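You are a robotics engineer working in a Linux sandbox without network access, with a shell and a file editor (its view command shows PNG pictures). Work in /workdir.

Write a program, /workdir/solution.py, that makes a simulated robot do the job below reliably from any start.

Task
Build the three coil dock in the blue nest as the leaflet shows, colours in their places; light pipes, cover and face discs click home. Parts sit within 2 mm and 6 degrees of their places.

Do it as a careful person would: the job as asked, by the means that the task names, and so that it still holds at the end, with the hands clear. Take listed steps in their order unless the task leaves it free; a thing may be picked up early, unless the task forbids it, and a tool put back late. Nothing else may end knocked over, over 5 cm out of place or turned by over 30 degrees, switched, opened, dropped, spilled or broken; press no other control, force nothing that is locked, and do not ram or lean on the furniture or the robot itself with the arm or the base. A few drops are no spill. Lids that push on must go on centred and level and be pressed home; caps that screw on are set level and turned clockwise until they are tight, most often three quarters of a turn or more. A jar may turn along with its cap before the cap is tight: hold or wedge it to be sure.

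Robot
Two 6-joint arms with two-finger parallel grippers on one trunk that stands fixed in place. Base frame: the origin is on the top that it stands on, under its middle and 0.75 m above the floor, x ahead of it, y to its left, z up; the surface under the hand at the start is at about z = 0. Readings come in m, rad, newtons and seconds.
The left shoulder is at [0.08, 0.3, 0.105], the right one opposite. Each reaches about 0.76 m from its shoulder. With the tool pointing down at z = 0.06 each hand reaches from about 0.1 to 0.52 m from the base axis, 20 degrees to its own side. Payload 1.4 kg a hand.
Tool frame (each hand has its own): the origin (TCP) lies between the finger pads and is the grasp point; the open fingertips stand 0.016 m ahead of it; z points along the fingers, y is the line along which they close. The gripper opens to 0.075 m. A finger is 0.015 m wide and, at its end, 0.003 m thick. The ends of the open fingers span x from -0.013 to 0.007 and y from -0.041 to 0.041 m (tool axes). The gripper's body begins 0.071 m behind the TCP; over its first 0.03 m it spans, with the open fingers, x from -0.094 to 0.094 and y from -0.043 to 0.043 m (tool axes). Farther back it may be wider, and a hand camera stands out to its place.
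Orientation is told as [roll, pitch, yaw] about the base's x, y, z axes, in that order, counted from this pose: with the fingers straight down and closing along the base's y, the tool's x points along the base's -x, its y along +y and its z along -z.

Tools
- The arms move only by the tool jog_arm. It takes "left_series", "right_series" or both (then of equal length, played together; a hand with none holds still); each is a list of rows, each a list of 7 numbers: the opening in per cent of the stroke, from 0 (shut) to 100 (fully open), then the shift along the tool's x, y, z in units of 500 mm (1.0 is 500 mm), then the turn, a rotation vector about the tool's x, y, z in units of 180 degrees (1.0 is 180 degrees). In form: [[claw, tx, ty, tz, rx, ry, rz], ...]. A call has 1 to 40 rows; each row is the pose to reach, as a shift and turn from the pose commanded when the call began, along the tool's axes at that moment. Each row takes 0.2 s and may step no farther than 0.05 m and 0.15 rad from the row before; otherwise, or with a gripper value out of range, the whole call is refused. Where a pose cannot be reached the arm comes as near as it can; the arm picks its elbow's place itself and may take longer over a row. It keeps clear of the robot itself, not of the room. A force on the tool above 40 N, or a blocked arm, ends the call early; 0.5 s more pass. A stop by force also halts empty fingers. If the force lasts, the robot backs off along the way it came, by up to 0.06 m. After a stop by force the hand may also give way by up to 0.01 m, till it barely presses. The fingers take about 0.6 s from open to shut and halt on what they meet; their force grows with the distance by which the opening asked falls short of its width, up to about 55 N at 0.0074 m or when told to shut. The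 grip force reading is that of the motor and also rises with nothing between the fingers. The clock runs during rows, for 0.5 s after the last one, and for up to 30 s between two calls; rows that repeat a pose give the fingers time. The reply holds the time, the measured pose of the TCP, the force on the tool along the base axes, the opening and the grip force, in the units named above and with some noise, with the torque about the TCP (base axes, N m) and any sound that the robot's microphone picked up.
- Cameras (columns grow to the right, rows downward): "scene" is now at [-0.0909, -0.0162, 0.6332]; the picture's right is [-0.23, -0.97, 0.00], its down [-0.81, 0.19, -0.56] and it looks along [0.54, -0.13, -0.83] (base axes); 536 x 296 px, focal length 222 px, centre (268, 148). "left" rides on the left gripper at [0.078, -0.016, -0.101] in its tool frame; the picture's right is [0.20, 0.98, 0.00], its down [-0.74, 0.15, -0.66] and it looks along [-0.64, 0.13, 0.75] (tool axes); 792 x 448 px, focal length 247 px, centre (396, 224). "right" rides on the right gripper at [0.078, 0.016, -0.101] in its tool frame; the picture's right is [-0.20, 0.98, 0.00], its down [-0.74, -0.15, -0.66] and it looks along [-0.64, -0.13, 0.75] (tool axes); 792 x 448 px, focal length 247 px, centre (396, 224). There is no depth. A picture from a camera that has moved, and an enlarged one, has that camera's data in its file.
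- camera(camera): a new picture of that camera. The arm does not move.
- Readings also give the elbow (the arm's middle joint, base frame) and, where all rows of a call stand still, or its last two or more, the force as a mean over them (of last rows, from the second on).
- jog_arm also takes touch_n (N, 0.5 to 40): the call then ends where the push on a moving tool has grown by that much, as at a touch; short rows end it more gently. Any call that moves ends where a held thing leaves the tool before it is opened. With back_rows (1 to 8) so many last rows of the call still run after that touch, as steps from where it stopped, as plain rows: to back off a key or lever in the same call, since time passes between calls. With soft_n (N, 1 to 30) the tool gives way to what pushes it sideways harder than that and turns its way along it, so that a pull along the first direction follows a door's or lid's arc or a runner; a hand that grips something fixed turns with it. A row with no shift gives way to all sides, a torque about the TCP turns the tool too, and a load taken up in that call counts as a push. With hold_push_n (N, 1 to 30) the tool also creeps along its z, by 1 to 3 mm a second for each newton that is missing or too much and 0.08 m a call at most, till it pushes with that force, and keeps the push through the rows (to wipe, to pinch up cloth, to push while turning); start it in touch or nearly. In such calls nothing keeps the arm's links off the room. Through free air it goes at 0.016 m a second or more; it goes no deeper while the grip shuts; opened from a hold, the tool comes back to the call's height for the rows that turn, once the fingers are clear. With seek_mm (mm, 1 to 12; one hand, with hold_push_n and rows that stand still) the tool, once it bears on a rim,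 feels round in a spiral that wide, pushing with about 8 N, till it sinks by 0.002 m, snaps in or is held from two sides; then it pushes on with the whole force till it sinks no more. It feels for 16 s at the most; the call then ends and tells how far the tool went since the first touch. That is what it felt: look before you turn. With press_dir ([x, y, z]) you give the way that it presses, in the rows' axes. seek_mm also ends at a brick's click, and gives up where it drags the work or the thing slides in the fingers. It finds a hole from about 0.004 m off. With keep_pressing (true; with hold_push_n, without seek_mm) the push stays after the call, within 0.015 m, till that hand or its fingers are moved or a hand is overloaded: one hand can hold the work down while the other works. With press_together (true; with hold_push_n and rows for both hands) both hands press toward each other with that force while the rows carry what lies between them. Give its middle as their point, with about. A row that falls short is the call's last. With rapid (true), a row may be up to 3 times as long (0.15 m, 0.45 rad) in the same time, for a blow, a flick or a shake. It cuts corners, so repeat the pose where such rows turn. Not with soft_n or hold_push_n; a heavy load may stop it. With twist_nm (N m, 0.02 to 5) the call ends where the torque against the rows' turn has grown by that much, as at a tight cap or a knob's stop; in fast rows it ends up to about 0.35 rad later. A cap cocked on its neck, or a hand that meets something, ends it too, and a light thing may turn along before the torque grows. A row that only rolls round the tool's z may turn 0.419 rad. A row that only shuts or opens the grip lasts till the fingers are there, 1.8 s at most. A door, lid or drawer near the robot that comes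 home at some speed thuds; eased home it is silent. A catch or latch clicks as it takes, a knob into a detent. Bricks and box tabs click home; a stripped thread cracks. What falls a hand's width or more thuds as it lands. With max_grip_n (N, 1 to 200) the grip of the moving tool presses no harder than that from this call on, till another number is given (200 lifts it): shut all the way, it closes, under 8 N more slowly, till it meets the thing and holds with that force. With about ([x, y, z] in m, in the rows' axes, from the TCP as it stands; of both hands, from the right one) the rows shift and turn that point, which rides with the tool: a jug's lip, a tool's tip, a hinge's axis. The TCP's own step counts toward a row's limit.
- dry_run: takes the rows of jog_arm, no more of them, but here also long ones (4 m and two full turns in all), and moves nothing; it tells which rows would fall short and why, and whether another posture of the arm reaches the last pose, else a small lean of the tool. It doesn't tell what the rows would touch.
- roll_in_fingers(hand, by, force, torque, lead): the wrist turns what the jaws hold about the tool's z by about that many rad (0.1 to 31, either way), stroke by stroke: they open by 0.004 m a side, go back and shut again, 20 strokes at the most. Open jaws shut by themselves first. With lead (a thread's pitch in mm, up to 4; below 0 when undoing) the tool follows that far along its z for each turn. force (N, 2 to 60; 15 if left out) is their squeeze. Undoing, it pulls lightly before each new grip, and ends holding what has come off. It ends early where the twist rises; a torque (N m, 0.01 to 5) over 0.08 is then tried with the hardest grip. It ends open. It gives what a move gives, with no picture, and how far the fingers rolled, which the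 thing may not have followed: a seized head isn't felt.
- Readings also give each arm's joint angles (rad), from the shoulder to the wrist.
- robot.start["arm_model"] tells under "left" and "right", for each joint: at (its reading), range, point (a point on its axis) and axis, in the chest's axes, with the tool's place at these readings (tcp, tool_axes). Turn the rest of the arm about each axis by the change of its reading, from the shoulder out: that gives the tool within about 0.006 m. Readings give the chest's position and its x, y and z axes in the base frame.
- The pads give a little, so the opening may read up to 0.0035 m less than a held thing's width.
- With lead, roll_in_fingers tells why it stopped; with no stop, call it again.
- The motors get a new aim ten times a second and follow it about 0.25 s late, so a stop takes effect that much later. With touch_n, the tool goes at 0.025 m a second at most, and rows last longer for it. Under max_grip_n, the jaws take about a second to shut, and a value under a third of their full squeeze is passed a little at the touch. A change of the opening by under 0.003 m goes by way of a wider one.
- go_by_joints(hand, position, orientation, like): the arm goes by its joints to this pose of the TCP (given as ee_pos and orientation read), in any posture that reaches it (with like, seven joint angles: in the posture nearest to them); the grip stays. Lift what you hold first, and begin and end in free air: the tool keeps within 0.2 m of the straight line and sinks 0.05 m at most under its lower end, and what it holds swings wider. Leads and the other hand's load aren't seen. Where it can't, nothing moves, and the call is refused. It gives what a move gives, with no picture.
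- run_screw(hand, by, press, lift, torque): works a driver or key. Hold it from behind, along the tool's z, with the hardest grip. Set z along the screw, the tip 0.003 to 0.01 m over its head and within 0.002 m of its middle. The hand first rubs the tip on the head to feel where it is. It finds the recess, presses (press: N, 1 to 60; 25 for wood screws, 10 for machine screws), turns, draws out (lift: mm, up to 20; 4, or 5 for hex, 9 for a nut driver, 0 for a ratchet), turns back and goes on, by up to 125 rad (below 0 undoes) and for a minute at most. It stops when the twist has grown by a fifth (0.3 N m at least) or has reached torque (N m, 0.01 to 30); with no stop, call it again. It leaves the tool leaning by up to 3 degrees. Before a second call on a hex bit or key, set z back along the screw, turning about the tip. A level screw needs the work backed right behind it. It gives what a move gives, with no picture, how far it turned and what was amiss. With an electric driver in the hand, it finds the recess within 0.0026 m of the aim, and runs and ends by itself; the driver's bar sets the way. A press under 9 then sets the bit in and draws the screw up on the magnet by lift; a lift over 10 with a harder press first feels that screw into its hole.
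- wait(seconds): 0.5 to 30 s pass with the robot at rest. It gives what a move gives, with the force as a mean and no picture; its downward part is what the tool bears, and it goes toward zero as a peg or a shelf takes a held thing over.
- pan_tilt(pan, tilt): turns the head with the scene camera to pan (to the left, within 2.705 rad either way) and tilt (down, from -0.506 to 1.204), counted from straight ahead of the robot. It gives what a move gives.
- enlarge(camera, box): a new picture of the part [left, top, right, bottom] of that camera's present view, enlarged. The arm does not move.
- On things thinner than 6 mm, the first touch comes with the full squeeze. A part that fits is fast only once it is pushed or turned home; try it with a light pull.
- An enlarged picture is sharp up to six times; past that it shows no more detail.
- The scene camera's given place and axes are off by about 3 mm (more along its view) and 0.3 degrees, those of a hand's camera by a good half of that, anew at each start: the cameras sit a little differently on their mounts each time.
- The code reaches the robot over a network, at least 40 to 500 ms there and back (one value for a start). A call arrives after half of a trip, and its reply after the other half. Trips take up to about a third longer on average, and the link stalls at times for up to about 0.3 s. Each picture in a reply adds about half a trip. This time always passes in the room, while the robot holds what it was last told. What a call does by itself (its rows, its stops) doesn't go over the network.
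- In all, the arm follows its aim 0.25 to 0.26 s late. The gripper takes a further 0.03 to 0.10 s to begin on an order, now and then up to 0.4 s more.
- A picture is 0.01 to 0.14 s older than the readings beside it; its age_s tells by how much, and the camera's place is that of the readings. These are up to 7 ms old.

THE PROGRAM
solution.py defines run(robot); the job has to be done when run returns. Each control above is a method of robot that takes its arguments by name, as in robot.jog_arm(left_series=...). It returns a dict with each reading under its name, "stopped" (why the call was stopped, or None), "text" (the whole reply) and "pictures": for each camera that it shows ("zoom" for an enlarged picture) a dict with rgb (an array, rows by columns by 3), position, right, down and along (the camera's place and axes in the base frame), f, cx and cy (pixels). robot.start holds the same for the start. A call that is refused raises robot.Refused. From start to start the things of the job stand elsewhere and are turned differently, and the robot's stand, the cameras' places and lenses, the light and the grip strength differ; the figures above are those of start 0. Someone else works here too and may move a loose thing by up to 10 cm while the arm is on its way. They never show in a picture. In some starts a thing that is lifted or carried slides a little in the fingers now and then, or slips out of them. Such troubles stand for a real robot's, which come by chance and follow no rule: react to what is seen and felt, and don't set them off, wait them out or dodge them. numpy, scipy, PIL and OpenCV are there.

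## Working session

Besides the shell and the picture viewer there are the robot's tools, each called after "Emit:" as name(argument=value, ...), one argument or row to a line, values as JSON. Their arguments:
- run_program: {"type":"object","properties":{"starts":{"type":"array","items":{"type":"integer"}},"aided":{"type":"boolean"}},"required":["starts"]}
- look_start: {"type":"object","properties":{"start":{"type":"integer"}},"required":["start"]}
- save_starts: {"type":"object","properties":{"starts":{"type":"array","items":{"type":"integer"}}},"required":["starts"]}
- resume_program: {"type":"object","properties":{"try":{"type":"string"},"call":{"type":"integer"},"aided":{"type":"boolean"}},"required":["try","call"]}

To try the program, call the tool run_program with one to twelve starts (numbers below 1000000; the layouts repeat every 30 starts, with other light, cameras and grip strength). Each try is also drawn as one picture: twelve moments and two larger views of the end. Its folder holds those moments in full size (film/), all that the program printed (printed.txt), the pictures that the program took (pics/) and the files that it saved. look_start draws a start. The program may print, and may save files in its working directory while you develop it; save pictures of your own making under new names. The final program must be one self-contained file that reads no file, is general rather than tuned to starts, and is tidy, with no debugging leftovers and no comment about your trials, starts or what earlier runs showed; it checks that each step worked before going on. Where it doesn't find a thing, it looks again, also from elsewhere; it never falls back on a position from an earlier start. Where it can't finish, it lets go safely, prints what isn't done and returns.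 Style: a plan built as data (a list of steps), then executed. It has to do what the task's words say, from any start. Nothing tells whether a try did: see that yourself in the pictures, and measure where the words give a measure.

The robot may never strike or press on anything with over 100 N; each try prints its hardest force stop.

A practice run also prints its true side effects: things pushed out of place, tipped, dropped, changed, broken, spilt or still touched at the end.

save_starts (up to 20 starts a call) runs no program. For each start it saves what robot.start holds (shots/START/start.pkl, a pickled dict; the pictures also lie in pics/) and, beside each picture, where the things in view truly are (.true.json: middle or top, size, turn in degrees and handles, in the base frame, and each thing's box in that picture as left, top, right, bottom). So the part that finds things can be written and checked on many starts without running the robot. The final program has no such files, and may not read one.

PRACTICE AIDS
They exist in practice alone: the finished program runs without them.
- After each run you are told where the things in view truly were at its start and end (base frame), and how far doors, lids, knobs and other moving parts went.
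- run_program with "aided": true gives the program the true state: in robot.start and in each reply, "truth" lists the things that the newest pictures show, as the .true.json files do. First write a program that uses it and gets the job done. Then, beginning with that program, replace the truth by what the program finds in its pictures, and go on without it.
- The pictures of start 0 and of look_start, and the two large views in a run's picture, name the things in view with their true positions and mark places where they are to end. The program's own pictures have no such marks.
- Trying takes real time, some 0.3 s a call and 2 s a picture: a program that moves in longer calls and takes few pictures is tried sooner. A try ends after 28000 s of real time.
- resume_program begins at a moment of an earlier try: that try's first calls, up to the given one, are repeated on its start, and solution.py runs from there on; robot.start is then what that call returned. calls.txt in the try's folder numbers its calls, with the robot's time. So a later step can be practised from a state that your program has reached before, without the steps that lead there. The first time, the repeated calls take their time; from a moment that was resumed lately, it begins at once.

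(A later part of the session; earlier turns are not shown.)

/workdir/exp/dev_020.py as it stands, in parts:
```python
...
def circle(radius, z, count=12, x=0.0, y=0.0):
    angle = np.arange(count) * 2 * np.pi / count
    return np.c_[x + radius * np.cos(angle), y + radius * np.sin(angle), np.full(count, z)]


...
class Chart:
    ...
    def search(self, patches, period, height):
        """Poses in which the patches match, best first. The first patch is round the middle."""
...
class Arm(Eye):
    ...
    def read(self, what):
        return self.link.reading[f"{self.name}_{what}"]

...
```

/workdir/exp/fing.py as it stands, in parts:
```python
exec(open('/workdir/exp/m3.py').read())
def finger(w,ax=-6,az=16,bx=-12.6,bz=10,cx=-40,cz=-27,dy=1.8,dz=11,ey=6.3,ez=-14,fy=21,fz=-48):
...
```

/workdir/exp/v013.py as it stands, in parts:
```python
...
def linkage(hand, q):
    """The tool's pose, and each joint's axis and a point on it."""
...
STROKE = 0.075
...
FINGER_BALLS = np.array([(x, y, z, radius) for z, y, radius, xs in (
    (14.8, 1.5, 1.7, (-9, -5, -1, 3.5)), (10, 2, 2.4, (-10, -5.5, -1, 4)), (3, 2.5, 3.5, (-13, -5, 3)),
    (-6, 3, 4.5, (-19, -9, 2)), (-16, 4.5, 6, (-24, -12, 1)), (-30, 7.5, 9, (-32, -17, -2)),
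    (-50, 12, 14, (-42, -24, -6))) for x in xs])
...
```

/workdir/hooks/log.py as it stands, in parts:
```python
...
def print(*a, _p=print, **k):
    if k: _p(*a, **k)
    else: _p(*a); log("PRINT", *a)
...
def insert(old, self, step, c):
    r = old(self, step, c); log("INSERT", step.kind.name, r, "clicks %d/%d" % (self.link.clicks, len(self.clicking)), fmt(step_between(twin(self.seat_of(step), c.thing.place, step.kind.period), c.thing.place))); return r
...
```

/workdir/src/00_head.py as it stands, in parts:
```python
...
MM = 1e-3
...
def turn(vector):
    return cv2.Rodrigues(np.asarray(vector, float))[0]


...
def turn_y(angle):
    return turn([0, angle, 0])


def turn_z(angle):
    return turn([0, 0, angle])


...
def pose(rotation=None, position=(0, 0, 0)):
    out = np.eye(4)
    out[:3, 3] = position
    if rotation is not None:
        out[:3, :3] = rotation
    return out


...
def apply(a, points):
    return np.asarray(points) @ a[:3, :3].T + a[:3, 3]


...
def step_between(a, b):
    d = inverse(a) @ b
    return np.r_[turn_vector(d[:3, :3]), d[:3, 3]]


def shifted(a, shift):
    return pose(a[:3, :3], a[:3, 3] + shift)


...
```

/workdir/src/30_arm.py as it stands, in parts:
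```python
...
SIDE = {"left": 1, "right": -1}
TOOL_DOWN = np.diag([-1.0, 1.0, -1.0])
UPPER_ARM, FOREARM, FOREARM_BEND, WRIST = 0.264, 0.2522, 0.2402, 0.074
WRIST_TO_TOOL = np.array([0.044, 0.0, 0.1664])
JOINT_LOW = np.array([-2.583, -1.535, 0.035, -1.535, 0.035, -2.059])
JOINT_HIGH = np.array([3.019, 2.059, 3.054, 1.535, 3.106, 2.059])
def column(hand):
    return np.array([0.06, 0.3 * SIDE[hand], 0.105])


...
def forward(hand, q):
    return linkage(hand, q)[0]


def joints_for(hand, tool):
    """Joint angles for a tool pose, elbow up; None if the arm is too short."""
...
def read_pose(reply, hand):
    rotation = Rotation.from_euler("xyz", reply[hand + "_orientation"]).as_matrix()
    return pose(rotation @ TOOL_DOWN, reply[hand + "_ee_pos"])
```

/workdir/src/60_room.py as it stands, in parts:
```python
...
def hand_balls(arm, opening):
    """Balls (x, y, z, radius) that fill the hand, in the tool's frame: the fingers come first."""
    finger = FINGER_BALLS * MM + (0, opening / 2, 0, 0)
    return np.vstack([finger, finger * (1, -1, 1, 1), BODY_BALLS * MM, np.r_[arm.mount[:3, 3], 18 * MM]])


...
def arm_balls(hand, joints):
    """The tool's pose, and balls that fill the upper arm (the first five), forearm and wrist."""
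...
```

```bash
cd /workdir && cat > exp/g2.py <<'E'

def run(robot):
    import time,re,pickle,os
    seed=int(os.getcwd().split('start')[-1]); rng=np.random.default_rng(seed); out=[]
    def T(p,yaw=0,pitch=0): return pose(turn_z(yaw)@turn_y(-pitch)@TOOL_DOWN,p)
    def ok(h,t):
        q=joints_for(h,t)
        if q is None or q[2]<FOREARM_BEND+.2 or (np.minimum(q-JOINT_LOW,JOINT_HIGH-q)<.03).any(): return None
        if np.linalg.norm(apply(t,-WRIST_TO_TOOL)[:2]-column(h)[:2])<.05: return None
        return q
    t0=time.time()
    while time.time()-t0<420:
        h='right' if rng.random()<.75 else 'left'; s=SIDE[h]; aim=read_pose(robot.start,h); q0=joints_for(h,aim)
        u=rng.random()
        if u<.6: goal=np.array([.06,s*.3+rng.uniform(-.1,.1),rng.uniform(.01,.16)])
        elif u<.8: goal=np.array([0,0,rng.uniform(.01,.2)])
        else: goal=np.array([.06,-s*.3+rng.uniform(-.0,.1)*s,rng.uniform(.01,.12)])
        a=rng.uniform(-1.9,1.9); e=rng.choice([0,0,rng.uniform(0,1)])
        d=np.array([np.cos(a)*np.cos(e),np.sin(a)*np.cos(e),np.sin(e)])
        yaw,pitch=rng.uniform(-np.pi,np.pi),rng.choice([0,rng.uniform(-.5,.6)])
        tools=[T(goal+r*d,yaw,pitch) for r in np.arange(.23,0.0,-.008)]
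        qs=[ok(h,t) for t in tools]
        n=next((i for i,q in enumerate(qs) if q is None or i and np.abs(q-qs[i-1]).max()>.3),len(qs))
        if n<14: continue
        lead=[forward(h,q0+k*(qs[0]-q0)) for k in np.linspace(0,1,9)[1:-1]]
        tools=lead+tools[:n]; op=rng.choice([0,30,60,100])
        rows=[[op,*(x[3:]/.5),*(x[:3]/np.pi)] for x in (step_between(aim,t) for t in tools)]
        try: r=robot.dry_run(**{h+'_series':np.array(rows).tolist()})['text']
        except robot.Refused as e: r='REFUSED %s'%e
        out.append((h,op,np.array(tools),r))
    pickle.dump(out,open('probe.pkl','wb'))
    print('done',len(out))
E
cat src/00_head.py src/30_arm.py exp/g2.py > solution.py
```

```text
(no output)
```

Emit:
run_program(
  starts=[0,1,2],
)

```text
start 0: the program ran to its end; ended at 118 s after 789 calls; force stops 0; side effects: none; picture: runs/022_start0/film.png
truly, at the start (base frame, m): dock floor middle [0.237, 0.04, 0.027], turned -170.0 degrees; green circuit board middle [0.335, 0.305, 0.018], turned -90.0 degrees; small fan middle [0.49, -0.266, 0.007], turned 81.0 degrees; finned heat sink middle [0.436, 0.02, 0.005], turned -46.0 degrees; ferrite disc middle [0.237, -0.255, 0.016], turned -90.0 degrees; blue rimmed coil middle [0.313, -0.33, 0.017], turned -90.0 degrees; finned heat sink middle [0.473, -0.457, 0.005], turned 108.0 degrees; ferrite disc middle [0.237, -0.33, 0.016], turned -90.0 degrees; yellow rimmed coil middle [0.313, -0.405, 0.017], turned -90.0 degrees; finned heat sink middle [0.405, -0.208, 0.005], turned 7.0 degrees; red rimmed coil middle [0.313, -0.255, 0.017], turned -90.0 degrees; light pipe middle [0.447, -0.066, 0.012], turned -143.0 degrees; white dock cover middle [0.444, 0.26, 0.017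], turned -88.0 degrees; black face disc middle [0.27, -0.515, 0.005], turned -108.0 degrees; grey face disc middle [0.142, -0.109, 0.005], turned -3.0 degrees; pink face disc middle [0.171, -0.201, 0.005], turned 85.0 degrees
truly, at the end (base frame, m): dock floor middle [0.237, 0.04, 0.027], turned -170.0 degrees; green circuit board middle [0.335, 0.305, 0.018], turned -90.0 degrees; small fan middle [0.49, -0.266, 0.007], turned 81.0 degrees; finned heat sink middle [0.436, 0.02, 0.005], turned -46.0 degrees; ferrite disc middle [0.237, -0.255, 0.016], turned -90.0 degrees; blue rimmed coil middle [0.313, -0.33, 0.017], turned -90.0 degrees; finned heat sink middle [0.473, -0.457, 0.005], turned 108.0 degrees; ferrite disc middle [0.237, -0.33, 0.016], turned -90.0 degrees; yellow rimmed coil middle [0.313, -0.405, 0.017], turned -90.0 degrees; finned heat sink middle [0.405, -0.208, 0.005], turned 7.0 degrees; red rimmed coil middle [0.313, -0.255, 0.017], turned -90.0 degrees; light pipe middle [0.447, -0.066, 0.012], turned -143.0 degrees; white dock cover middle [0.444, 0.26, 0.017], turned -88.0 degrees; black face disc middle [0.27, -0.515, 0.005], turned -108.0 degrees; grey face disc middle [0.142, -0.109, 0.005], turned -3.0 degrees; pink face disc middle [0.171, -0.201, 0.005], turned 85.0 degrees
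done 789

start 1: the program ran to its end; ended at 161 s after 721 calls; force stops 0; side effects: none; picture: runs/022_start1/film.png
truly, at the start (base frame, m): dock floor middle [0.162, 0.488, 0.019], turned 148.0 degrees; green circuit board middle [0.335, 0.455, 0.018], turned -90.0 degrees; small fan middle [0.389, -0.289, 0.007], turned 170.0 degrees; finned heat sink middle [0.602, -0.262, 0.005], turned -120.0 degrees; ferrite disc middle [0.237, -0.105, 0.016], turned -90.0 degrees; blue rimmed coil middle [0.313, -0.18, 0.017], turned -90.0 degrees; finned heat sink middle [0.135, 0.025, 0.005], turned 3.0 degrees; ferrite disc middle [0.237, -0.18, 0.016], turned -90.0 degrees; yellow rimmed coil middle [0.313, -0.255, 0.017], turned -90.0 degrees; finned heat sink middle [0.169, 0.143, 0.005], turned 150.0 degrees; ferrite disc middle [0.237, -0.255, 0.016], turned -90.0 degrees; red rimmed coil middle [0.313, -0.105, 0.017], turned -90.0 degrees; light pipe middle [0.47, 0.151, 0.012], turned -180.0 degrees; white dock cover middle [0.56, 0.552, 0.017], turned 178.0 degrees; black face disc middle [0.545, -0.141, 0.005], turned -83.0 degrees; grey face disc middle [0.463, 0.274, 0.005], turned 112.0 degrees
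truly, at the end (base frame, m): dock floor middle [0.162, 0.488, 0.019], turned 148.0 degrees; green circuit board middle [0.335, 0.455, 0.018], turned -90.0 degrees; small fan middle [0.389, -0.289, 0.007], turned 170.0 degrees; finned heat sink middle [0.602, -0.262, 0.005], turned -120.0 degrees; ferrite disc middle [0.237, -0.105, 0.016], turned -90.0 degrees; blue rimmed coil middle [0.313, -0.18, 0.017], turned -90.0 degrees; finned heat sink middle [0.135, 0.025, 0.005], turned 3.0 degrees; ferrite disc middle [0.237, -0.18, 0.016], turned -90.0 degrees; yellow rimmed coil middle [0.313, -0.255, 0.017], turned -90.0 degrees; finned heat sink middle [0.169, 0.143, 0.005], turned 150.0 degrees; ferrite disc middle [0.237, -0.255, 0.016], turned -90.0 degrees; red rimmed coil middle [0.313, -0.105, 0.017], turned -90.0 degrees; light pipe middle [0.47, 0.151, 0.012], turned -180.0 degrees; white dock cover middle [0.56, 0.552, 0.017], turned 178.0 degrees; black face disc middle [0.545, -0.141, 0.005], turned -83.0 degrees; grey face disc middle [0.463, 0.274, 0.005], turned 112.0 degrees
done 721

start 2: the program ran to its end; ended at 197 s after 669 calls; force stops 0; side effects: none; picture: runs/022_start2/film.png
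truly, at the start (base frame, m): dock floor middle [0.189, 0.357, 0.027], turned 73.0 degrees; green circuit board middle [0.316, 0.407, 0.018], turned -91.0 degrees; small fan middle [0.518, -0.355, 0.007], turned -173.0 degrees; finned heat sink middle [0.522, -0.214, 0.005], turned -32.0 degrees; ferrite disc middle [0.237, -0.155, 0.016], turned -90.0 degrees; blue rimmed coil middle [0.313, -0.23, 0.017], turned -90.0 degrees; finned heat sink middle [0.471, 0.048, 0.005], turned 113.0 degrees; ferrite disc middle [0.237, -0.23, 0.016], turned -90.0 degrees; yellow rimmed coil middle [0.313, -0.305, 0.017], turned -90.0 degrees; finned heat sink middle [0.39, 0.108, 0.005], turned 7.0 degrees; ferrite disc middle [0.237, -0.305, 0.016], turned -90.0 degrees; red rimmed coil middle [0.313, -0.155, 0.017], turned -90.0 degrees; white dock cover middle [0.5, 0.494, 0.017], turned -91.0 degrees; black face disc middle [0.432, -0.08, 0.005], turned 21.0 degrees; grey face disc middle [0.151, -0.203, 0.005], turned 32.0 degrees; pink face disc middle [0.408, -0.462, 0.005], turned 160.0 degrees
truly, at the end (base frame, m): dock floor middle [0.189, 0.357, 0.027], turned 73.0 degrees; green circuit board middle [0.316, 0.407, 0.018], turned -91.0 degrees; small fan middle [0.518, -0.355, 0.007], turned -173.0 degrees; finned heat sink middle [0.522, -0.214, 0.005], turned -32.0 degrees; ferrite disc middle [0.237, -0.155, 0.016], turned -90.0 degrees; blue rimmed coil middle [0.313, -0.23, 0.017], turned -90.0 degrees; finned heat sink middle [0.471, 0.048, 0.005], turned 113.0 degrees; ferrite disc middle [0.237, -0.23, 0.016], turned -90.0 degrees; yellow rimmed coil middle [0.313, -0.305, 0.017], turned -90.0 degrees; finned heat sink middle [0.39, 0.108, 0.005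], turned 7.0 degrees; ferrite disc middle [0.237, -0.305, 0.016], turned -90.0 degrees; red rimmed coil middle [0.313, -0.155, 0.017], turned -90.0 degrees; white dock cover middle [0.5, 0.494, 0.017], turned -91.0 degrees; black face disc middle [0.432, -0.08, 0.005], turned 21.0 degrees; grey face disc middle [0.151, -0.203, 0.005], turned 32.0 degrees; pink face disc middle [0.408, -0.462, 0.005], turned 160.0 degrees
done 669
```

```bash
cd /workdir && cp exp/dev_020.py solution.py && cat > exp/g3.py <<'E'
import pickle,re,glob,sys,numpy as np
exec(open('/workdir/src/00_head.py').read()); exec(open('/workdir/src/30_arm.py').read())
P=[p for f in sorted(glob.glob('/workdir/runs/022_start*/probe.pkl')) for p in pickle.load(open(f,'rb'))]
free=[];hit=[];why=Counter()
for h,op,tools,r in P:
    if r.startswith('REFUSED'): why['refused']+=1; continue
    m=re.search(r'\(row (\d+): ([^;]*); short by ([\d.]+) m and ([\d.]+)',r)
    n=len(tools)
    if m:
        n=int(m[1])-1; why[m[2][:45]+(' lead' if n<9 else '')]+=1
        if 'meet' in m[2] and n>=9: hit.append((h,op,tools[n],tools[n-1],float(m[3]),float(m[4]),m[2]))
    else: why[r[:30]]+=1
    free+=[(h,op,t) for t in tools[:n]]
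if __name__=='__main__':
    print(why,len(free),len(hit))
    import cv2
    im=np.full((900,1500,3),255,np.uint8)
    for h,op,t,t0,sh,sr,w in hit:
        p=t[:3,3]*[1,-SIDE[h],1]; c=cv2.applyColorMap(np.uint8([[min(255,p[2]*1200)]]),cv2.COLORMAP_JET)[0,0].tolist()
        cv2.circle(im,(int(750-p[1]*1300),int(450-p[0]*1300)),3,c,-1)
        cv2.circle(im,(int(750-p[1]*1300),int(890-p[2]*1000)),2,(0,0,0),-1)
    for y in(-.3,0,.3): cv2.drawMarker(im,(int(750-y*1300),int(450-(.06 if y else 0)*1300)),(0,0,0))
    cv2.imwrite('/workdir/view/a.png',im)
E
python exp/g3.py
```

```text
Counter({"the arm would meet the robot's body": 1469, 'every row is in reach': 287, "the arm would meet the robot's body lead": 284, 'joint 6 at its end (1 is at the shoulder) lead': 76, 'the arm would meet the other arm': 44, 'the arm would meet the other arm lead': 13, 'joint 4 at its end (1 is at the shoulder) lead': 6}) 43752 1513
```

View /workdir/view/a.png

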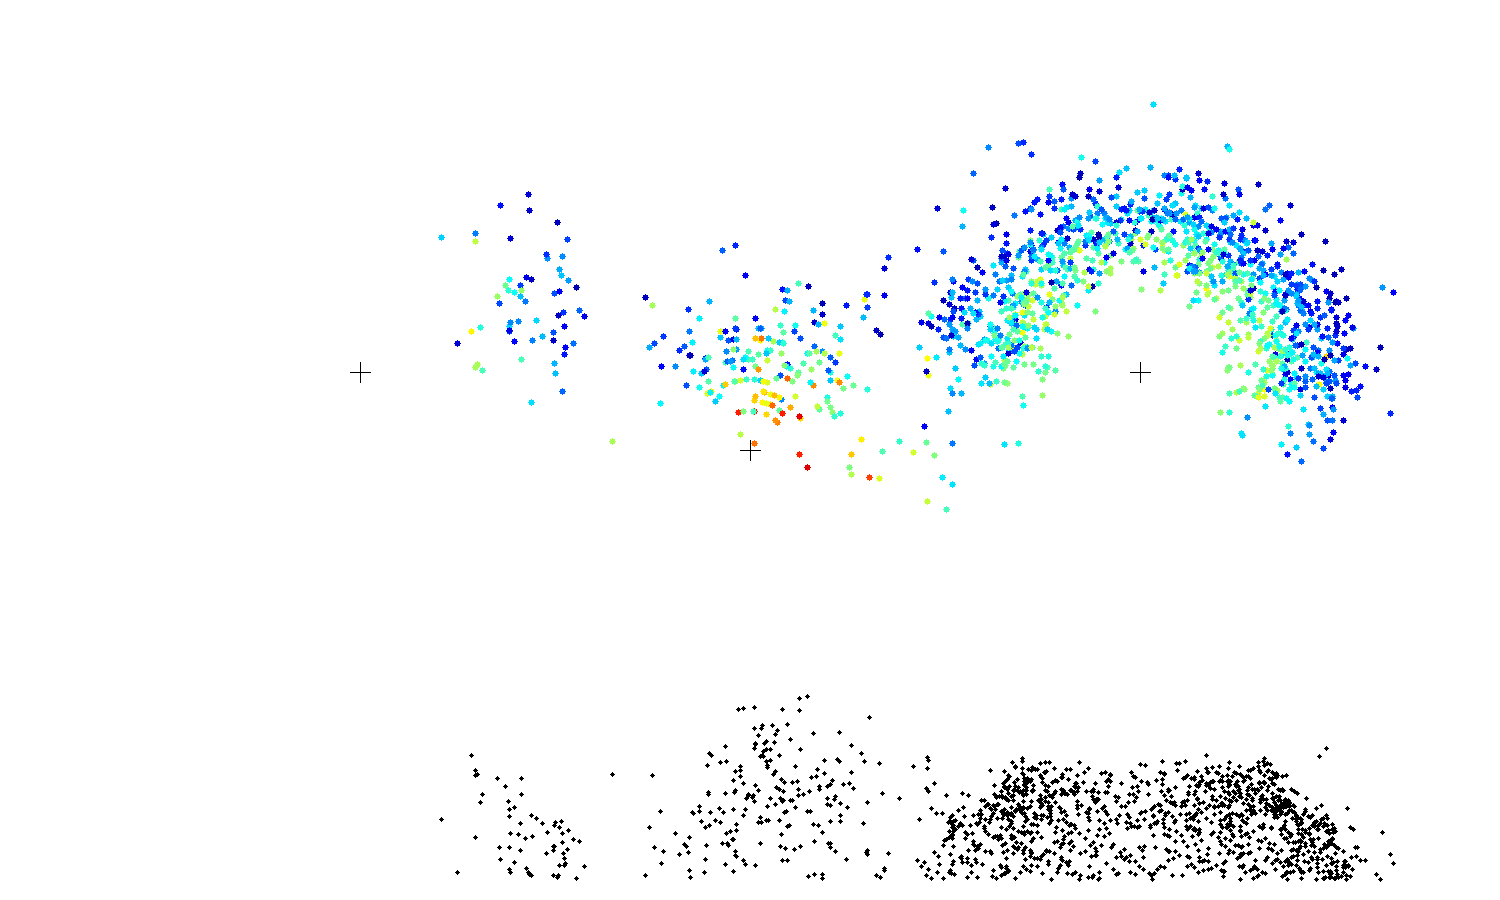

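```bash
cd /workdir && cat > exp/g4.py <<'E'
import sys; sys.path.insert(0,'/workdir/exp')
from g3 import *
import cv2
# boundary estimate: last free pose advanced by (step - short)
B=[]
for h,op,t,t0,sh,sr,w in hit:
    if 'other' in w: continue
    B.append((h,op,t,sh,joints_for(h,t)))
print(Counter(round(b[3],3) for b in B).most_common(15))
im=np.full((900,1500,3),255,np.uint8)
for h,op,t,sh,q in B:
    p=t[:3,3]*[1,-SIDE[h],1]
    if p[1]>-.13: continue
    c={0:(255,0,0),30:(0,160,0),60:(0,160,255),100:(0,0,255)}[op]
    if abs(p[1]+.3)<.05: cv2.circle(im,(int(20+(p[0]-.06)*3000),int(880-p[2]*3000)),2,c,-1)
    r=np.hypot(p[0]-.06,max(0,abs(p[1]+.3)-.065))
    if abs(p[1]+.3)>.08: cv2.circle(im,(int(770+r*3000),int(880-p[2]*3000)),2,c,-1)
    if .03<p[2]<.06: cv2.circle(im,(int(750-(p[1]+.3)*2500),int(400-(p[0]-.06)*2500)),2,c,-1)
for x in np.arange(0,.2,.02):
    cv2.putText(im,'%d'%(x*1e3),(int(20+x*3000),895),0,.4,(0,0,0)); cv2.putText(im,'%d'%(x*1e3),(int(770+x*3000),895),0,.4,(0,0,0))
cv2.drawMarker(im,(750,400),(0,0,0))
cv2.imwrite('/workdir/view/a.png',im)
E
python exp/g4.py
```

```text
[(0.004, 209), (0.005, 196), (0.008, 182), (0.007, 178), (0.006, 178), (0.01, 171), (0.009, 166), (0.003, 109), (0.011, 78), (0.012, 2)]
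```

View /workdir/view/a.png

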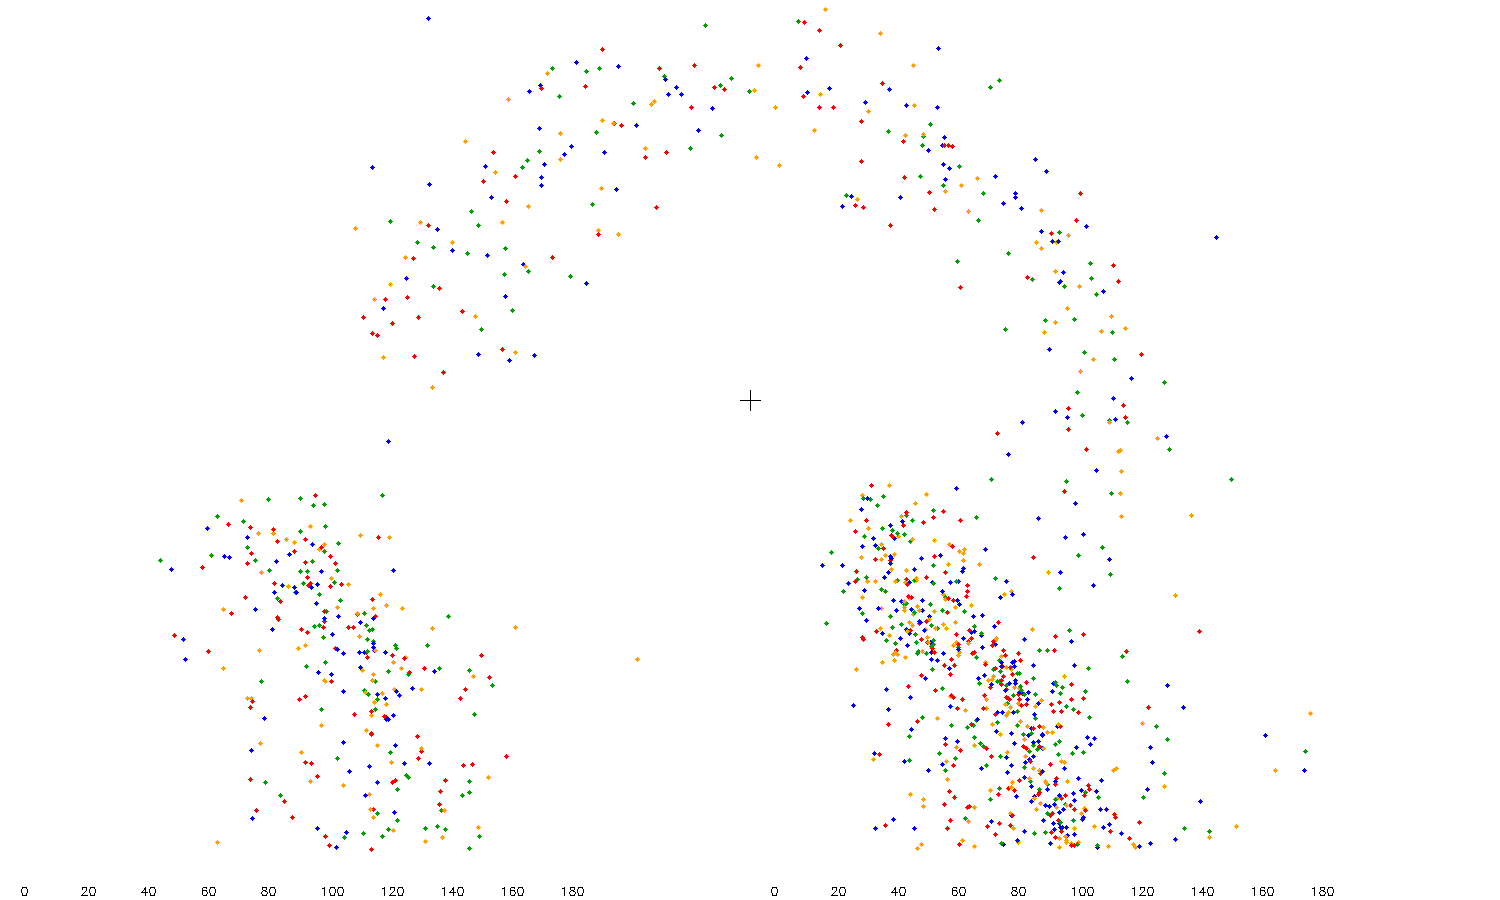

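```bash
cd /workdir && cat > exp/g5.py <<'E'
import sys; sys.path.insert(0,'/workdir/exp')
from g3 import *
from scipy.optimize import least_squares
np.set_printoptions(precision=1,suppress=True,linewidth=200)
M=np.diag([1,-1,1,1.])
def mir(h,t): return t if h=='right' else M@t@M
Bd=[]
for h,op,t,t0,sh,sr,w in hit:
    if 'other' in w: continue
    d=t[:3,3]-t0[:3,3]; Bd.append(mir(h,shifted(t,-sh*d/np.linalg.norm(d))))
Bd=np.array(Bd); Fr=np.array([mir(h,t) for h,op,t in free])
def frames(T):
    q=np.array([joints_for('right',t) for t in T]); pts=np.array([linkage('right',x)[2] for x in q]); return q,pts
qB,pB=frames(Bd)
pickle.dump((Bd,Fr,qB,pB),open('/workdir/exp/guard.pkl','wb'))
own=Bd[:,1,3]<-.15
T=Bd[own]
# single hand point vs. single base capsule along y
def segd(p,a,b):
    d=b-a; s=np.clip(((p-a)*d).sum(-1)/((d*d).sum(-1)+1e-12),0,1); return np.linalg.norm(p-a-s[...,None]*d,axis=-1)
def gap(x,T):
    s=np.linspace(0,1,12)[:,None]; hp=(x[0:3]+s*(x[3:6]-x[0:3]))*MM
    p=np.einsum('nij,kj->nki',T[:,:3,:3],hp)+T[:,None,:3,3]
    return segd(p,x[6:9]*MM,x[9:12]*MM).min(1)/MM-x[12]
for x0 in ([-44,0,0,-44,0,-150,60,-360,40,60,-240,40,110],[-44,0,0,-44,0,-150,60,-300,0,60,-300,100,130]):
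    r=least_squares(gap,np.array(x0,float),args=(T,),loss='cauchy',f_scale=2); g=gap(r.x,T)
    print(r.x,np.percentile(g,[1,5,25,50,75,95,99]))
E
python exp/g5.py
```

```text
[  -23.8     0.1   -49.4   946.    144.3 -1127.9    49.2  -348.5    28.3    64.2  -298.3    91.2   129.6] [-30.9 -20.7  -4.7   0.1   5.9  16.8  29.6]
[ -24.2    0.   -46.2  743.3  153.6 -878.1   50.  -349.4   22.5   64.  -298.    89.   129.5] [-39.8 -26.3  -5.7  -0.3   4.9  13.6  27.9]
```

```bash
cd /workdir && cat > exp/g6.py <<'E'
import pickle,numpy as np,itertools
exec(open('/workdir/src/00_head.py').read()); exec(open('/workdir/src/30_arm.py').read())
from scipy.optimize import least_squares
np.set_printoptions(precision=1,suppress=True,linewidth=200)
Bd,Fr,qB,pB=pickle.load(open('/workdir/exp/guard.pkl','rb'))
def links(q):
    forearm = FOREARM * np.array([-np.sin(FOREARM_BEND), 0, np.cos(FOREARM_BEND)]); side=-1
    chain = [(column('right'), (0, 0, -side), q[0]), ((0.02, 0, 0), (0, 1, 0), q[1]),((0, 0, UPPER_ARM), (0, 1, 0), q[2]), (forearm, (0, 1, 0), q[3] - np.pi),((0, 0, -WRIST), (side, 0, 0), q[4] - np.pi / 2)]
    f=np.eye(4); out=[f]
    for o,a,an in chain: f=f@pose(turn(an*np.array(a,float)),o); out.append(f)
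    return out
LB=np.array([links(q) for q in qB])
rng=np.random.default_rng(0)
Fr=Fr[rng.permutation(len(Fr))]; Fr=Fr[Fr[:,0,3]<.24][:14000]
LF=np.array([links(joints_for('right',t)) for t in Fr])
pickle.dump((Bd,LB,Fr,LF),open('/workdir/exp/guard2.pkl','wb'))
E
python exp/g6.py; cat > exp/g7.py <<'E'
import pickle,numpy as np,time
np.set_printoptions(precision=1,suppress=True,linewidth=200)
Bd,LB,Fr,LF=pickle.load(open('/workdir/exp/guard2.pkl','rb'))
def rel(T,L,k):
    r=np.linalg.inv(L[:,k])@T; r[:,:3,3]*=1e3; return r
RB={k:rel(Bd,LB,k) for k in (0,1,2)}; RF={k:rel(Fr,LF,k) for k in (0,1,2)}
def ev(x,R):
    d=R[:,:3,:3]@x[:3]+R[:,:3,3]-x[3:6]; n=np.linalg.norm(d,axis=1); u=d/n[:,None]
    return n-x[6],np.c_[np.einsum('ni,nij->nj',u,R[:,:3,:3]),-u,-np.ones(len(n))]
rng=np.random.default_rng(1); left=np.ones(len(Bd),bool); t0=time.time(); modes=[]
while time.time()-t0<420:
    best=None
    for trial in range(500):
        k=rng.choice([0,0,0,1,2]); R=RB[k][left]; i=rng.integers(len(R))
        dist=np.linalg.norm(R[:,:3,3]-R[i,:3,3],axis=1)+60*np.linalg.norm(R[:,:3,:3]-R[i,:3,:3],axis=(1,2))
        nb=np.argsort(dist)[:rng.integers(12,40)]
        a=np.array([rng.uniform(-60,20),rng.uniform(-20,20),rng.uniform(-160,0)])
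        p=R[i,:3,:3]@a+R[i,:3,3]
        if k==0: b=np.array([60,-300+rng.uniform(-70,70),rng.uniform(20,90)]) if p[1]<-150 else np.array([0,0,p[2]]) if p[1]<150 else np.array([60,300-rng.uniform(0,70),50.])
        elif k==1: b=np.array([10,0,0.])
        else: b=np.array([0,0,np.clip(p[2],0,264)])
        x=np.r_[a,b,np.linalg.norm(p-b)]; x0=x.copy()
        for it,s in enumerate(np.geomspace(10,.6,16)):
            S=R[nb] if it<10 else R
            e,J=ev(x,S); w=1/(1+(e/s)**2)**2
            x=x-np.linalg.solve((J*w[:,None]).T@J+1e-3*np.eye(7),J.T@(w*e))
        n=(np.abs(ev(x,R)[0])<.8).sum()
        if n>(best[0] if best else 8):
            v=(ev(x,RF[k])[0]<-4.5).sum()+(ev(x,RB[k])[0]<-3).sum()
            if v<4+n/10: best=(n,k,x,v)
    if best is None: continue
    n,k,x,v=best; left&=np.abs(ev(x,RB[k])[0])>1.2; modes.append((k,x)); print(n,k,x,'viol',v,'left',left.sum(),flush=True)
    if left.sum()<60: break
pickle.dump(modes,open('/workdir/exp/modes.pkl','wb'))
E
python exp/g7.py
```

```text
1282 2 [ -44.3   -0.  -240.4    0.1   -1.8  263.9  252.4] viol 0 left 147
89 2 [ -44.    -0.1 -166.5  147.5  468.8   33.9  469.2] viol 0 left 48
```

```bash
cd /workdir && sed -i 's/if v<4+n\/10: best/if v<4+n\/10 and x[6]<260 and np.median(ev(x,RF[k])[0])>20: best/; s/<420/<240/' exp/g7.py && python exp/g7.py
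```

```text
38 0 [  -1.4   50.7  -41.    61.1 -297.6   86.9   79.4] viol 6 left 1427
89 0 [   7.5  -45.2   -9.2   60.2 -300.6  105.3   68.1] viol 12 left 1323
40 1 [ 4.3 41.1 11.  16.3  5.1 -7.  56. ] viol 0 left 1267
49 1 [ 23.2 -21.4 -69.2  21.2  64.7  27.2  68. ] viol 5 left 1204
63 2 [   7.4    2.9 -242.7  -24.2  -31.8  242.   214.2] viol 0 left 1095
45 0 [   1.   -59.9  -53.7   57.7 -299.5   91.7   75.7] viol 4 left 1041
22 1 [ 109.     9.3 -113.4  -24.7  -18.4  -18.3   90.8] viol 5 left 1019
12 0 [ -4.1  33.7 -30.8   6.5   0.2  59.6  64. ] viol 4 left 1005
53 0 [ -50.3   -0.1  -62.6   65.8 -301.7   94.   127.4] viol 3 left 939
32 1 [  2.5 -36.6   2.8  27.7   4.6   1.7  49. ] viol 0 left 907
38 1 [ -1.2  52.7 -55.6  24.1   2.1  -5.9  58.1] viol 0 left 862
63 1 [ -14.5 -104.7 -114.    88.2 -334.7   59.3  237.7] viol 0 left 784
11 0 [-13.5  12.9 -21.3  -2.9 -16.9 149.6  47.6] viol 5 left 772
31 1 [ -37.7   98.9 -136.   144.4  334.7   65.3  240.6] viol 0 left 731
14 0 [  -5.2   30.7  -23.6   53.1 -362.5   29.1   77.4] viol 2 left 716
12 0 [-31.7  -0.7 -26.4 -19.6 -17.  144.3  69.1] viol 2 left 703
127 1 [ -44.1   -0.  -165.9  145.5 -253.4   92.4  253.8] viol 0 left 559
9 0 [ -2.2  28.3 -52.9  45.9 251.7  69.7  96.3] viol 3 left 550
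41 2 [   0.3    1.5 -240.4  -19.2  -34.9  237.8  216.7] viol 2 left 502
9 0 [ -76.9  -42.7 -104.5    4.1   75.   136.1   66. ] viol 3 left 492
30 1 [  6.5  52.6 -18.1   1.2   5.4 -13.6  67. ] viol 4 left 460
10 0 [-21.7 -16.2 -38.8  -2.2  -8.7  76.1  85.3] viol 4 left 450
11 0 [-51.4  25.4 -37.1 -14.4  -2.  157.5  53.3] viol 5 left 439
33 2 [ -43.9    2.2 -164.9   92.5  188.1  103.5  204.8] viol 1 left 397
76 2 [ -44.    -0.3 -166.2  162.  -166.3   57.2  166.1] viol 0 left 286
9 0 [-79.6  24.8 -70.8 -70.5  32.7 245.8  83.3] viol 4 left 277
21 1 [ -44.3    0.  -168.8  120.3 -140.1  184.4  140.8] viol 0 left 255
10 0 [-77.   59.2  18.1 -11.1  -7.7  57.1  31.8] viol 4 left 243
26 1 [ -29.1   15.4 -156.7  154.1  252.8   91.4  233.8] viol 4 left 210
12 0 [-5.2 20.  -5.4 15.2 -9.6 91.1 43.2] viol 4 left 197
```

```bash
cd /workdir && cat > exp/g8.py <<'E'
import pickle,numpy as np,time,sys
np.set_printoptions(precision=1,suppress=True,linewidth=200)
Bd,LB,Fr,LF=pickle.load(open('/workdir/exp/guard2.pkl','rb'))
def rel(T,L,k):
    r=np.linalg.inv(L[:,k])@T; r[:,:3,3]*=1e3; return r
T=np.r_[Bd,Fr]; L=np.r_[LB,LF]; nb=len(Bd)
R=np.stack([rel(T,L,k) for k in (0,1,2)],1)
# hand: balls (x,y,z,r), mirrored in y; body: capsules (frame, a, b, r)
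H=np.array([(0,41,12,4),(-8,43,-15,12),(-5,50,-50,14),(-40,50,-50,14),(-72,25,-88,24),(-14,25,-88,24),(-44,0,-125,36),(-44,0,-166,40),(-20,0,-30,20),(-44,0,-70,30),(10,0,-80,20)],float)
Cam=np.array([(78,16,-101,18.)])
C=[(0,(60,-365,30),(60,-235,30),55),(0,(60,235,30),(60,365,30),55),(1,(15,0,-5),(15,0,-15),50),(1,(20,-30,0),(20,30,0),40),(2,(0,0,0),(0,0,264),45),(0,(0,0,0),(0,0,700),35),(0,(0,0,0),(0,0,30),65),(0,(60,300,60),(60,300,105),60)]
fr=np.array([c[0] for c in C]); Cp=np.array([np.r_[c[1],c[2],c[3]] for c in C],float)
def gaps(H,Cam,Cp,idx,grad=False):
    balls=np.r_[H,H*[1,-1,1,1],Cam]; Rr=R[idx][:,fr]
    p=np.einsum('ncij,kj->ncki',Rr[...,:3,:3],balls[:,:3])+Rr[:,:,None,:3,3]
    a=Cp[None,:,None,:3]; d=(Cp[:,3:6]-Cp[:,:3])[None,:,None]
    s=np.clip(((p-a)*d).sum(-1)/(d*d).sum(-1),0,1); v=p-a-s[...,None]*d; n=np.linalg.norm(v,axis=-1)
    g=(n-balls[None,None,:,3]-Cp[None,:,None,6]).reshape(len(idx),-1); j=g.argmin(1); i=np.arange(len(idx)); c,k=np.divmod(j,len(balls))
    if not grad: return g[i,j],c,k
    u=v[i,c,k]/n[i,c,k][:,None]; ss=s[i,c,k][:,None]
    Jb=np.zeros((len(idx),len(balls),4)); Jb[i,k]=np.c_[np.einsum('ni,nij->nj',u,Rr[i,c,:3,:3]),-np.ones(len(i))]
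    m=len(H); Jc=np.zeros((len(idx),len(Cp),7)); Jc[i,c]=np.c_[-u*(1-ss),-u*ss,-np.ones(len(i))]
    return g[i,j],np.c_[(Jb[:,:m]+Jb[:,m:2*m]*[1,-1,1,1]).reshape(len(i),-1),Jb[:,2*m:].reshape(len(i),-1),Jc.reshape(len(i),-1)]
def split(x): m=H.size; return x[:m].reshape(-1,4),x[m:m+4].reshape(1,4),x[m+4:].reshape(-1,7)
x0=np.r_[H.ravel(),Cam.ravel(),Cp.ravel()]; x=x0.copy()
for it,sc in enumerate(np.geomspace(15,1.5,90)):
    if it%10==0:
        g=np.concatenate([gaps(*split(x),ix)[0] for ix in np.array_split(np.arange(len(T)),8)]); idx=np.nonzero((np.arange(len(T))<nb)|(g<8))[0]
    g,J=gaps(*split(x),idx,True); e=np.where(idx<nb,g,np.minimum(g+3,0)); w=((idx<nb)|(e<0))/(1+(e/sc)**2)
    x-=np.linalg.solve((J*w[:,None]).T@J+1.0*np.eye(len(x)),J.T@(w*e)+.005*(x-x0))
g,c,k=gaps(*split(x),np.arange(nb)); print(np.percentile(g,[1,5,25,50,75,95,99,100]))
h,cam,cp=split(x); print(np.c_[h,np.bincount(k%len(H),k<2*len(H),len(H))]); print(cam,(k==2*len(H)).sum()); print(np.c_[fr,cp,np.bincount(c,minlength=len(cp))])
for cc in range(len(cp)):
    if (c==cc).any(): print(cc,np.percentile(g[c==cc],[5,50,95,100]))
for i in np.argsort(-g)[:15]: print('%.0f'%g[i],Bd[i,:3,3]*1e3,c[i],k[i],'wrist',LB[i,5,:3,3]*1e3,'elbow',LB[i,3,:3,3]*1e3)
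E
python exp/g8.py
```

```text
[-5.3 -3.  -0.9  0.1  1.3  4.6  9.1 42.1]
[[   5.2   41.    -1.8    1.7  461. ]
 [ -18.2   37.9  -10.6    8.   102. ]
 [  -0.1   53.5  -52.7    7.6  282. ]
 [ -48.9   34.   -59.2   27.6  148. ]
 [ -84.3   53.2  -59.4    8.    98. ]
 [   0.4   35.1  -84.3   -0.2    3. ]
 [ -45.5   -1.2 -124.9   35.3    0. ]
 [ -57.7   36.2 -166.9   37.8    5. ]
 [ -19.7    0.5  -34.1    8.3    0. ]
 [ -55.8   18.5  -82.3   36.9   21. ]
 [  19.4   -9.5  -91.7    1.9    7. ]]
[[  85.8   18.8 -114.9   12.2]] 342
[[   0.    61.8 -373.7   36.5   63.8 -225.7   39.1   45.2  272. ]
 [   0.    66.8  223.8   39.4   57.3  365.    32.7   43.5   17. ]
 [   1.    21.5    1.3    2.5   23.7    3.5  -12.4   48.5  677. ]
 [   1.    19.4  -34.3    6.    15.5   35.4   10.2   26.2   18. ]
 [   2.     0.8   -3.6   35.8  -44.5    5.3  257.9   50.5  265. ]
 [   0.    31.4   -0.4    6.2 -191.9   -3.1  658.3   22.4  133. ]
 [   0.    21.6   -0.8   29.    -4.3    0.    85.    37.9   87. ]
 [   0.    60.   300.    60.    59.9  300.2  104.9   59.8    0. ]]
0 [-4.7  0.3  6.5 10.1]
1 [-5.3 -0.1  3.9  5. ]
2 [-2.   0.   2.7 11.8]
3 [-1.8 -0.1  2.1  2.7]
4 [-3.1  0.1  3.7  7. ]
5 [-2.5  0.2 17.4 42.1]
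6 [-5.   0.1  7.3 10.9]
42 [ -27.4 -158.7   74.6] 5 20 wrist [ -29.7 -114.7  241. ] elbow [  78.3 -337.8  361.6]
25 [ -47.  -154.    94.9] 5 7 wrist [ -28.8 -113.9  261.3] elbow [  79.3 -340.4  360.9]
24 [ -41.8 -143.   121.5] 5 7 wrist [ -30.3 -110.3  290.1] elbow [  79.4 -340.7  360.9]
23 [ -22.2 -153.4   76.3] 5 15 wrist [ -42.  -114.1  242.7] elbow [  77.3 -331.5  363. ]
22 [   6.6 -119.8   92.4] 5 9 wrist [   2.3 -100.7  263.4] elbow [  75.1 -352.2  358.3]
19 [  -4.5 -147.9  106.9] 5 15 wrist [ -30.  -112.   273.3] elbow [  78.8 -339.2  361.3]
18 [ 108.8 -127.8   98.2] 5 18 wrist [ 22.1 -64.2 232.7] elbow [  57.2 -282.8  369. ]
17 [  -2.1 -130.   123.4] 5 15 wrist [ -35.6 -112.4  291.4] elbow [  79.9 -339.1  361.2]
17 [   5.8 -143.8  105.6] 5 15 wrist [ -21.4 -109.2  272. ] elbow [  77.4 -340.8  361. ]
15 [  -1.5 -107.6   97.2] 5 20 wrist [  -3.6 -101.8  269.2] elbow [  78.3 -357.   356.6]
12 [ 125.4 -238.4   67.7] 2 11 wrist [ 235.2 -196.6  193.5] elbow [  69.5 -294.4  368.8]
11 [ 44.  -27.8  55.7] 6 0 wrist [134.  -83.7 191.3] elbow [  57.1 -308.4  367.4]
10 [80.9 13.2 50.8] 6 11 wrist [181.2 -36.3 181.7] elbow [  86.  -243.5  365.6]
10 [  40.6 -432.6   71.5] 0 11 wrist [   9.7 -451.5  239.8] elbow [  89.5 -211.3  343.4]
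9 [  85.7 -420.4   71.5] 0 11 wrist [  82.8 -464.3  237.9] elbow [  48.5 -217.1  347.8]
```

```bash
cd /workdir && cat > exp/g9.py <<'E'
import pickle,numpy as np,time,sys
from scipy.optimize import least_squares
np.set_printoptions(precision=1,suppress=True,linewidth=200)
exec(''.join(open('/workdir/src/%s.py'%f).read() for f in('00_head','10_shape','20_fit','22_chart','25_parts','27_plan','30_arm','40_belief','50_robot','60_room')))
Bd,LB,Fr,LF=pickle.load(open('/workdir/exp/guard2.pkl','rb'))
T=np.r_[Bd,Fr]; L=np.r_[LB,LF]; nb=len(Bd)
class A: mount=pose(None,(.078,.016,-.101))
HB=hand_balls(A,STROKE)/MM
links=np.array([arm_balls('right',joints_for('right',t))[1] for t in T])/MM
def seg(p,a,b):
    d=b-a; s=np.clip(((p-a)*d).sum(-1)/((d*d).sum(-1)+1e-9),0,1); return np.linalg.norm(p-a-s[...,None]*d,axis=-1)
names='bl bz br sr ur mx mr fr cx cz cr f0 f1 f2 body lk'.split()
x0=np.array([74,38,45,50,48,0,35,55,78,-101,18,0,0,0,0,0.])
def gaps(x,idx):
    bl,bz,br,sr,ur,mx,mr,fr,cx,cz,cr,f0,f1,f2,body,lk=x
    hb=HB.copy(); hb[-1]=cx,16,cz,cr; fz=hb[:2*len(FINGER_BALLS),2]; hb[:len(fz),3]+=np.where(fz>-10,f0,np.where(fz>-40,f1,f2)); hb[len(fz):-1,3]+=body
    p=np.einsum('nij,kj->nki',T[idx,:3,:3],hb[:,:3])+T[idx,None,:3,3]*1e3; r=hb[:,3]
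    sh,el=L[idx,2,None,:3,3]*1e3,L[idx,3,None,:3,3]*1e3; V=np.array
    G=[seg(p,V([60,-300-bl,bz]),V([60,-300+bl,bz]))-br-r,seg(p,V([60,300-bl,bz]),V([60,300+bl,bz]))-br-r,np.linalg.norm(p-sh,axis=-1)-sr-r,seg(p,sh,el)-ur-r,
       seg(p,V([mx,0,0]),V([mx,0,700]))-mr-r,seg(p,V([0,0,0]),V([0,0,30]))-fr-r,seg(links[idx,5:,:3],V([mx,0,0]),V([mx,0,700]))-mr-links[idx,5:,3]-lk]
    G=np.stack([g.min(1) for g in G],1); return G.min(1),G.argmin(1)
x=x0.copy()
for rep in range(2):
    g=gaps(x,np.arange(len(T)))[0]; idx=np.nonzero((np.arange(len(T))<nb)|(g<5))[0]
    def res(x): g=gaps(x,idx)[0]; return np.r_[np.where(idx<nb,g,np.minimum(g+3,0)),.3*(x-x0)]
    x=least_squares(res,x,loss='soft_l1',f_scale=2,max_nfev=25,diff_step=None).x
print(dict(zip(names,x.round(1).tolist())))
g,c=gaps(x,np.arange(nb)); print(np.percentile(g,[1,5,25,50,75,95,99,100]))
for cc in range(7):
    if (c==cc).any(): print(cc,(c==cc).sum(),np.percentile(g[c==cc],[1,5,50,95,100]))
E
python exp/g9.py
```

```text
{'bl': 73.9, 'bz': 28.3, 'br': 46.9, 'sr': 49.8, 'ur': 48.6, 'mx': 15.2, 'mr': -12.3, 'fr': 59.1, 'cx': 76.1, 'cz': -145.9, 'cr': 27.1, 'f0': -1.3, 'f1': -0.5, 'f2': -0.5, 'body': 1.6, 'lk': -11.7}
[-12.6  -6.9  -1.8   0.5   2.4   9.5  24.9  73.7]
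0 281 [-11.9  -8.7   0.4   5.9  56.6]
1 17 [-3.  -1.   2.   8.9  9.1]
2 649 [-11.9  -5.2   0.4   5.1  13.8]
3 310 [-13.1  -6.8   0.2   5.3  57.1]
4 108 [-12.4  -8.4   2.6  22.   73.7]
5 90 [-12.3  -8.3   0.4  22.6  32. ]
6 14 [-11.8  -6.9   4.3  18.6  26.5]
```

```bash
cd /workdir && cat > exp/g10.py <<'E'
import pickle,numpy as np,time,sys
from scipy.optimize import least_squares
np.set_printoptions(precision=1,suppress=True,linewidth=200)
exec(''.join(open('/workdir/src/%s.py'%f).read() for f in('00_head','30_arm')))
Bd,LB,Fr,LF=pickle.load(open('/workdir/exp/guard2.pkl','rb'))
T=np.r_[Bd,Fr]; L=np.r_[LB,LF]; nb=len(Bd)
def seg(p,a,b):
    d=b-a; s=np.clip(((p-a)*d).sum(-1)/((d*d).sum(-1)+1e-9),0,1); return np.linalg.norm(p-a-s[...,None]*d,axis=-1)
H0=np.array([(5,41,-2,2),(-18,38,-10,8),(0,53,-53,8),(-49,34,-59,27),(-84,53,-59,8),(-56,18,-82,37),(-44,20,-166,37)],float)
x0=np.r_[H0.ravel(),86,19,-115,12, 74,38,45, 50,0, 50,35, 0,0,30,60, 0,-20,30, 40,40]
def gaps(x,idx):
    H=x[:28].reshape(-1,4); hb=np.r_[H,H*[1,-1,1,1],x[None,28:32]]; bl,bz,br,sr,sz,ur,u0,fx,f0,f1,fr,m0,m1,mr,wr,ar=x[32:]
    p=np.einsum('nij,kj->nki',T[idx,:3,:3],hb[:,:3])+T[idx,None,:3,3]*1e3; r=hb[:,3]
    sh,el,w4,w5=(L[idx,k,None,:3,3]*1e3 for k in (2,3,4,5)); V=np.array
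    lp=np.concatenate([w4,(w4+el)/2,(3*w4+el)/4,w5],1); lr=V([ar,ar,ar,wr])
    G=[seg(p,V([60,-300-bl,bz]),V([60,-300+bl,bz]))-br-r,seg(p,V([60,300-bl,bz]),V([60,300+bl,bz]))-br-r,np.linalg.norm(p-sh-[0,0,sz],axis=-1)-sr-r,seg(p,sh+u0/264*(el-sh),el)-ur-r,
       seg(p,V([m0,0,0]),V([m1,0,300]))-mr-r,seg(p,V([fx,0,f0]),V([fx,0,f1]))-fr-r,seg(lp,V([m0,0,0]),V([2*m1-m0,0,600]))-mr-lr]
    G=np.stack([g.min(1) for g in G],1); return G.min(1),G.argmin(1)
x=x0.copy()
for rep in range(3):
    g=gaps(x,np.arange(len(T)))[0]; idx=np.nonzero((np.arange(len(T))<nb)|(g<3))[0]
    def res(x): g=gaps(x,idx)[0]; return np.r_[np.where(idx<nb,g,np.minimum(g+3,0)),.1*(x-x0)]
    x=least_squares(res,x,loss='soft_l1',f_scale=2,max_nfev=25).x
print(x[:32].reshape(-1,4)); print(dict(zip('bl,bz,br,sr,sz,ur,u0,fx,f0,f1,fr,m0,m1,mr,wr,ar'.split(','),x[32:].round(1).tolist())))
g,c=gaps(x,np.arange(nb)); print(np.percentile(g,[1,5,25,50,75,95,99,100]))
for cc in range(7):
    if (c==cc).any(): print(cc,(c==cc).sum(),np.percentile(g[c==cc],[1,5,50,95,100]))
E
python exp/g10.py
```

```text
[[   5.9   42.1   -0.8   -1.6]
 [ -20.2   39.2   -8.6    3.8]
 [  -2.2   51.5  -52.8    8.8]
 [ -48.1   30.6  -59.7   29.5]
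 [ -85.3   52.9  -64.3    7.1]
 [ -69.2   22.5 -102.2   28.9]
 [ -44.2   21.2 -117.9   38.3]
 [  81.7   20.  -143.8   16.2]]
{'bl': 71.5, 'bz': 37.2, 'br': 49.9, 'sr': 53.7, 'sz': -4.7, 'ur': 54.5, 'u0': 32.9, 'fx': 3.2, 'f0': 0.0, 'f1': 34.9, 'fr': 55.9, 'm0': 38.1, 'm1': -75.0, 'mr': 26.4, 'wr': 40.0, 'ar': 70.1}
[-7.3 -4.1 -1.4  0.1  1.7  5.1 10.6 27.7]
0 274 [-7.5 -4.8  0.2  6.2 10.8]
1 17 [-8.5 -6.8  1.6  4.7  6.7]
2 631 [-5.  -2.6 -0.   3.4  5.8]
3 327 [-5.3 -4.2  0.2  3.8 13.4]
4 164 [-9.  -5.   0.2 10.9 26.5]
5 49 [-5.9 -4.8  0.2  7.3  9.9]
6 7 [-9.1 -8.9  1.9 21.  27.7]
```

```bash
cd /workdir && ls runs/020_start100/film | head -20; python - <<'E'
from PIL import Image
im=Image.open('/workdir/runs/020_start100/film.png'); print(im.size)
E
```

```text
00_0s.png
01_26s.png
02_51s.png
03_88s.png
04_103s.png
05_131s.png
06_145s.png
07_175s.png
08_197s.png
09_236s.png
10_264s.png
11_304s.png
(1280, 1000)
```

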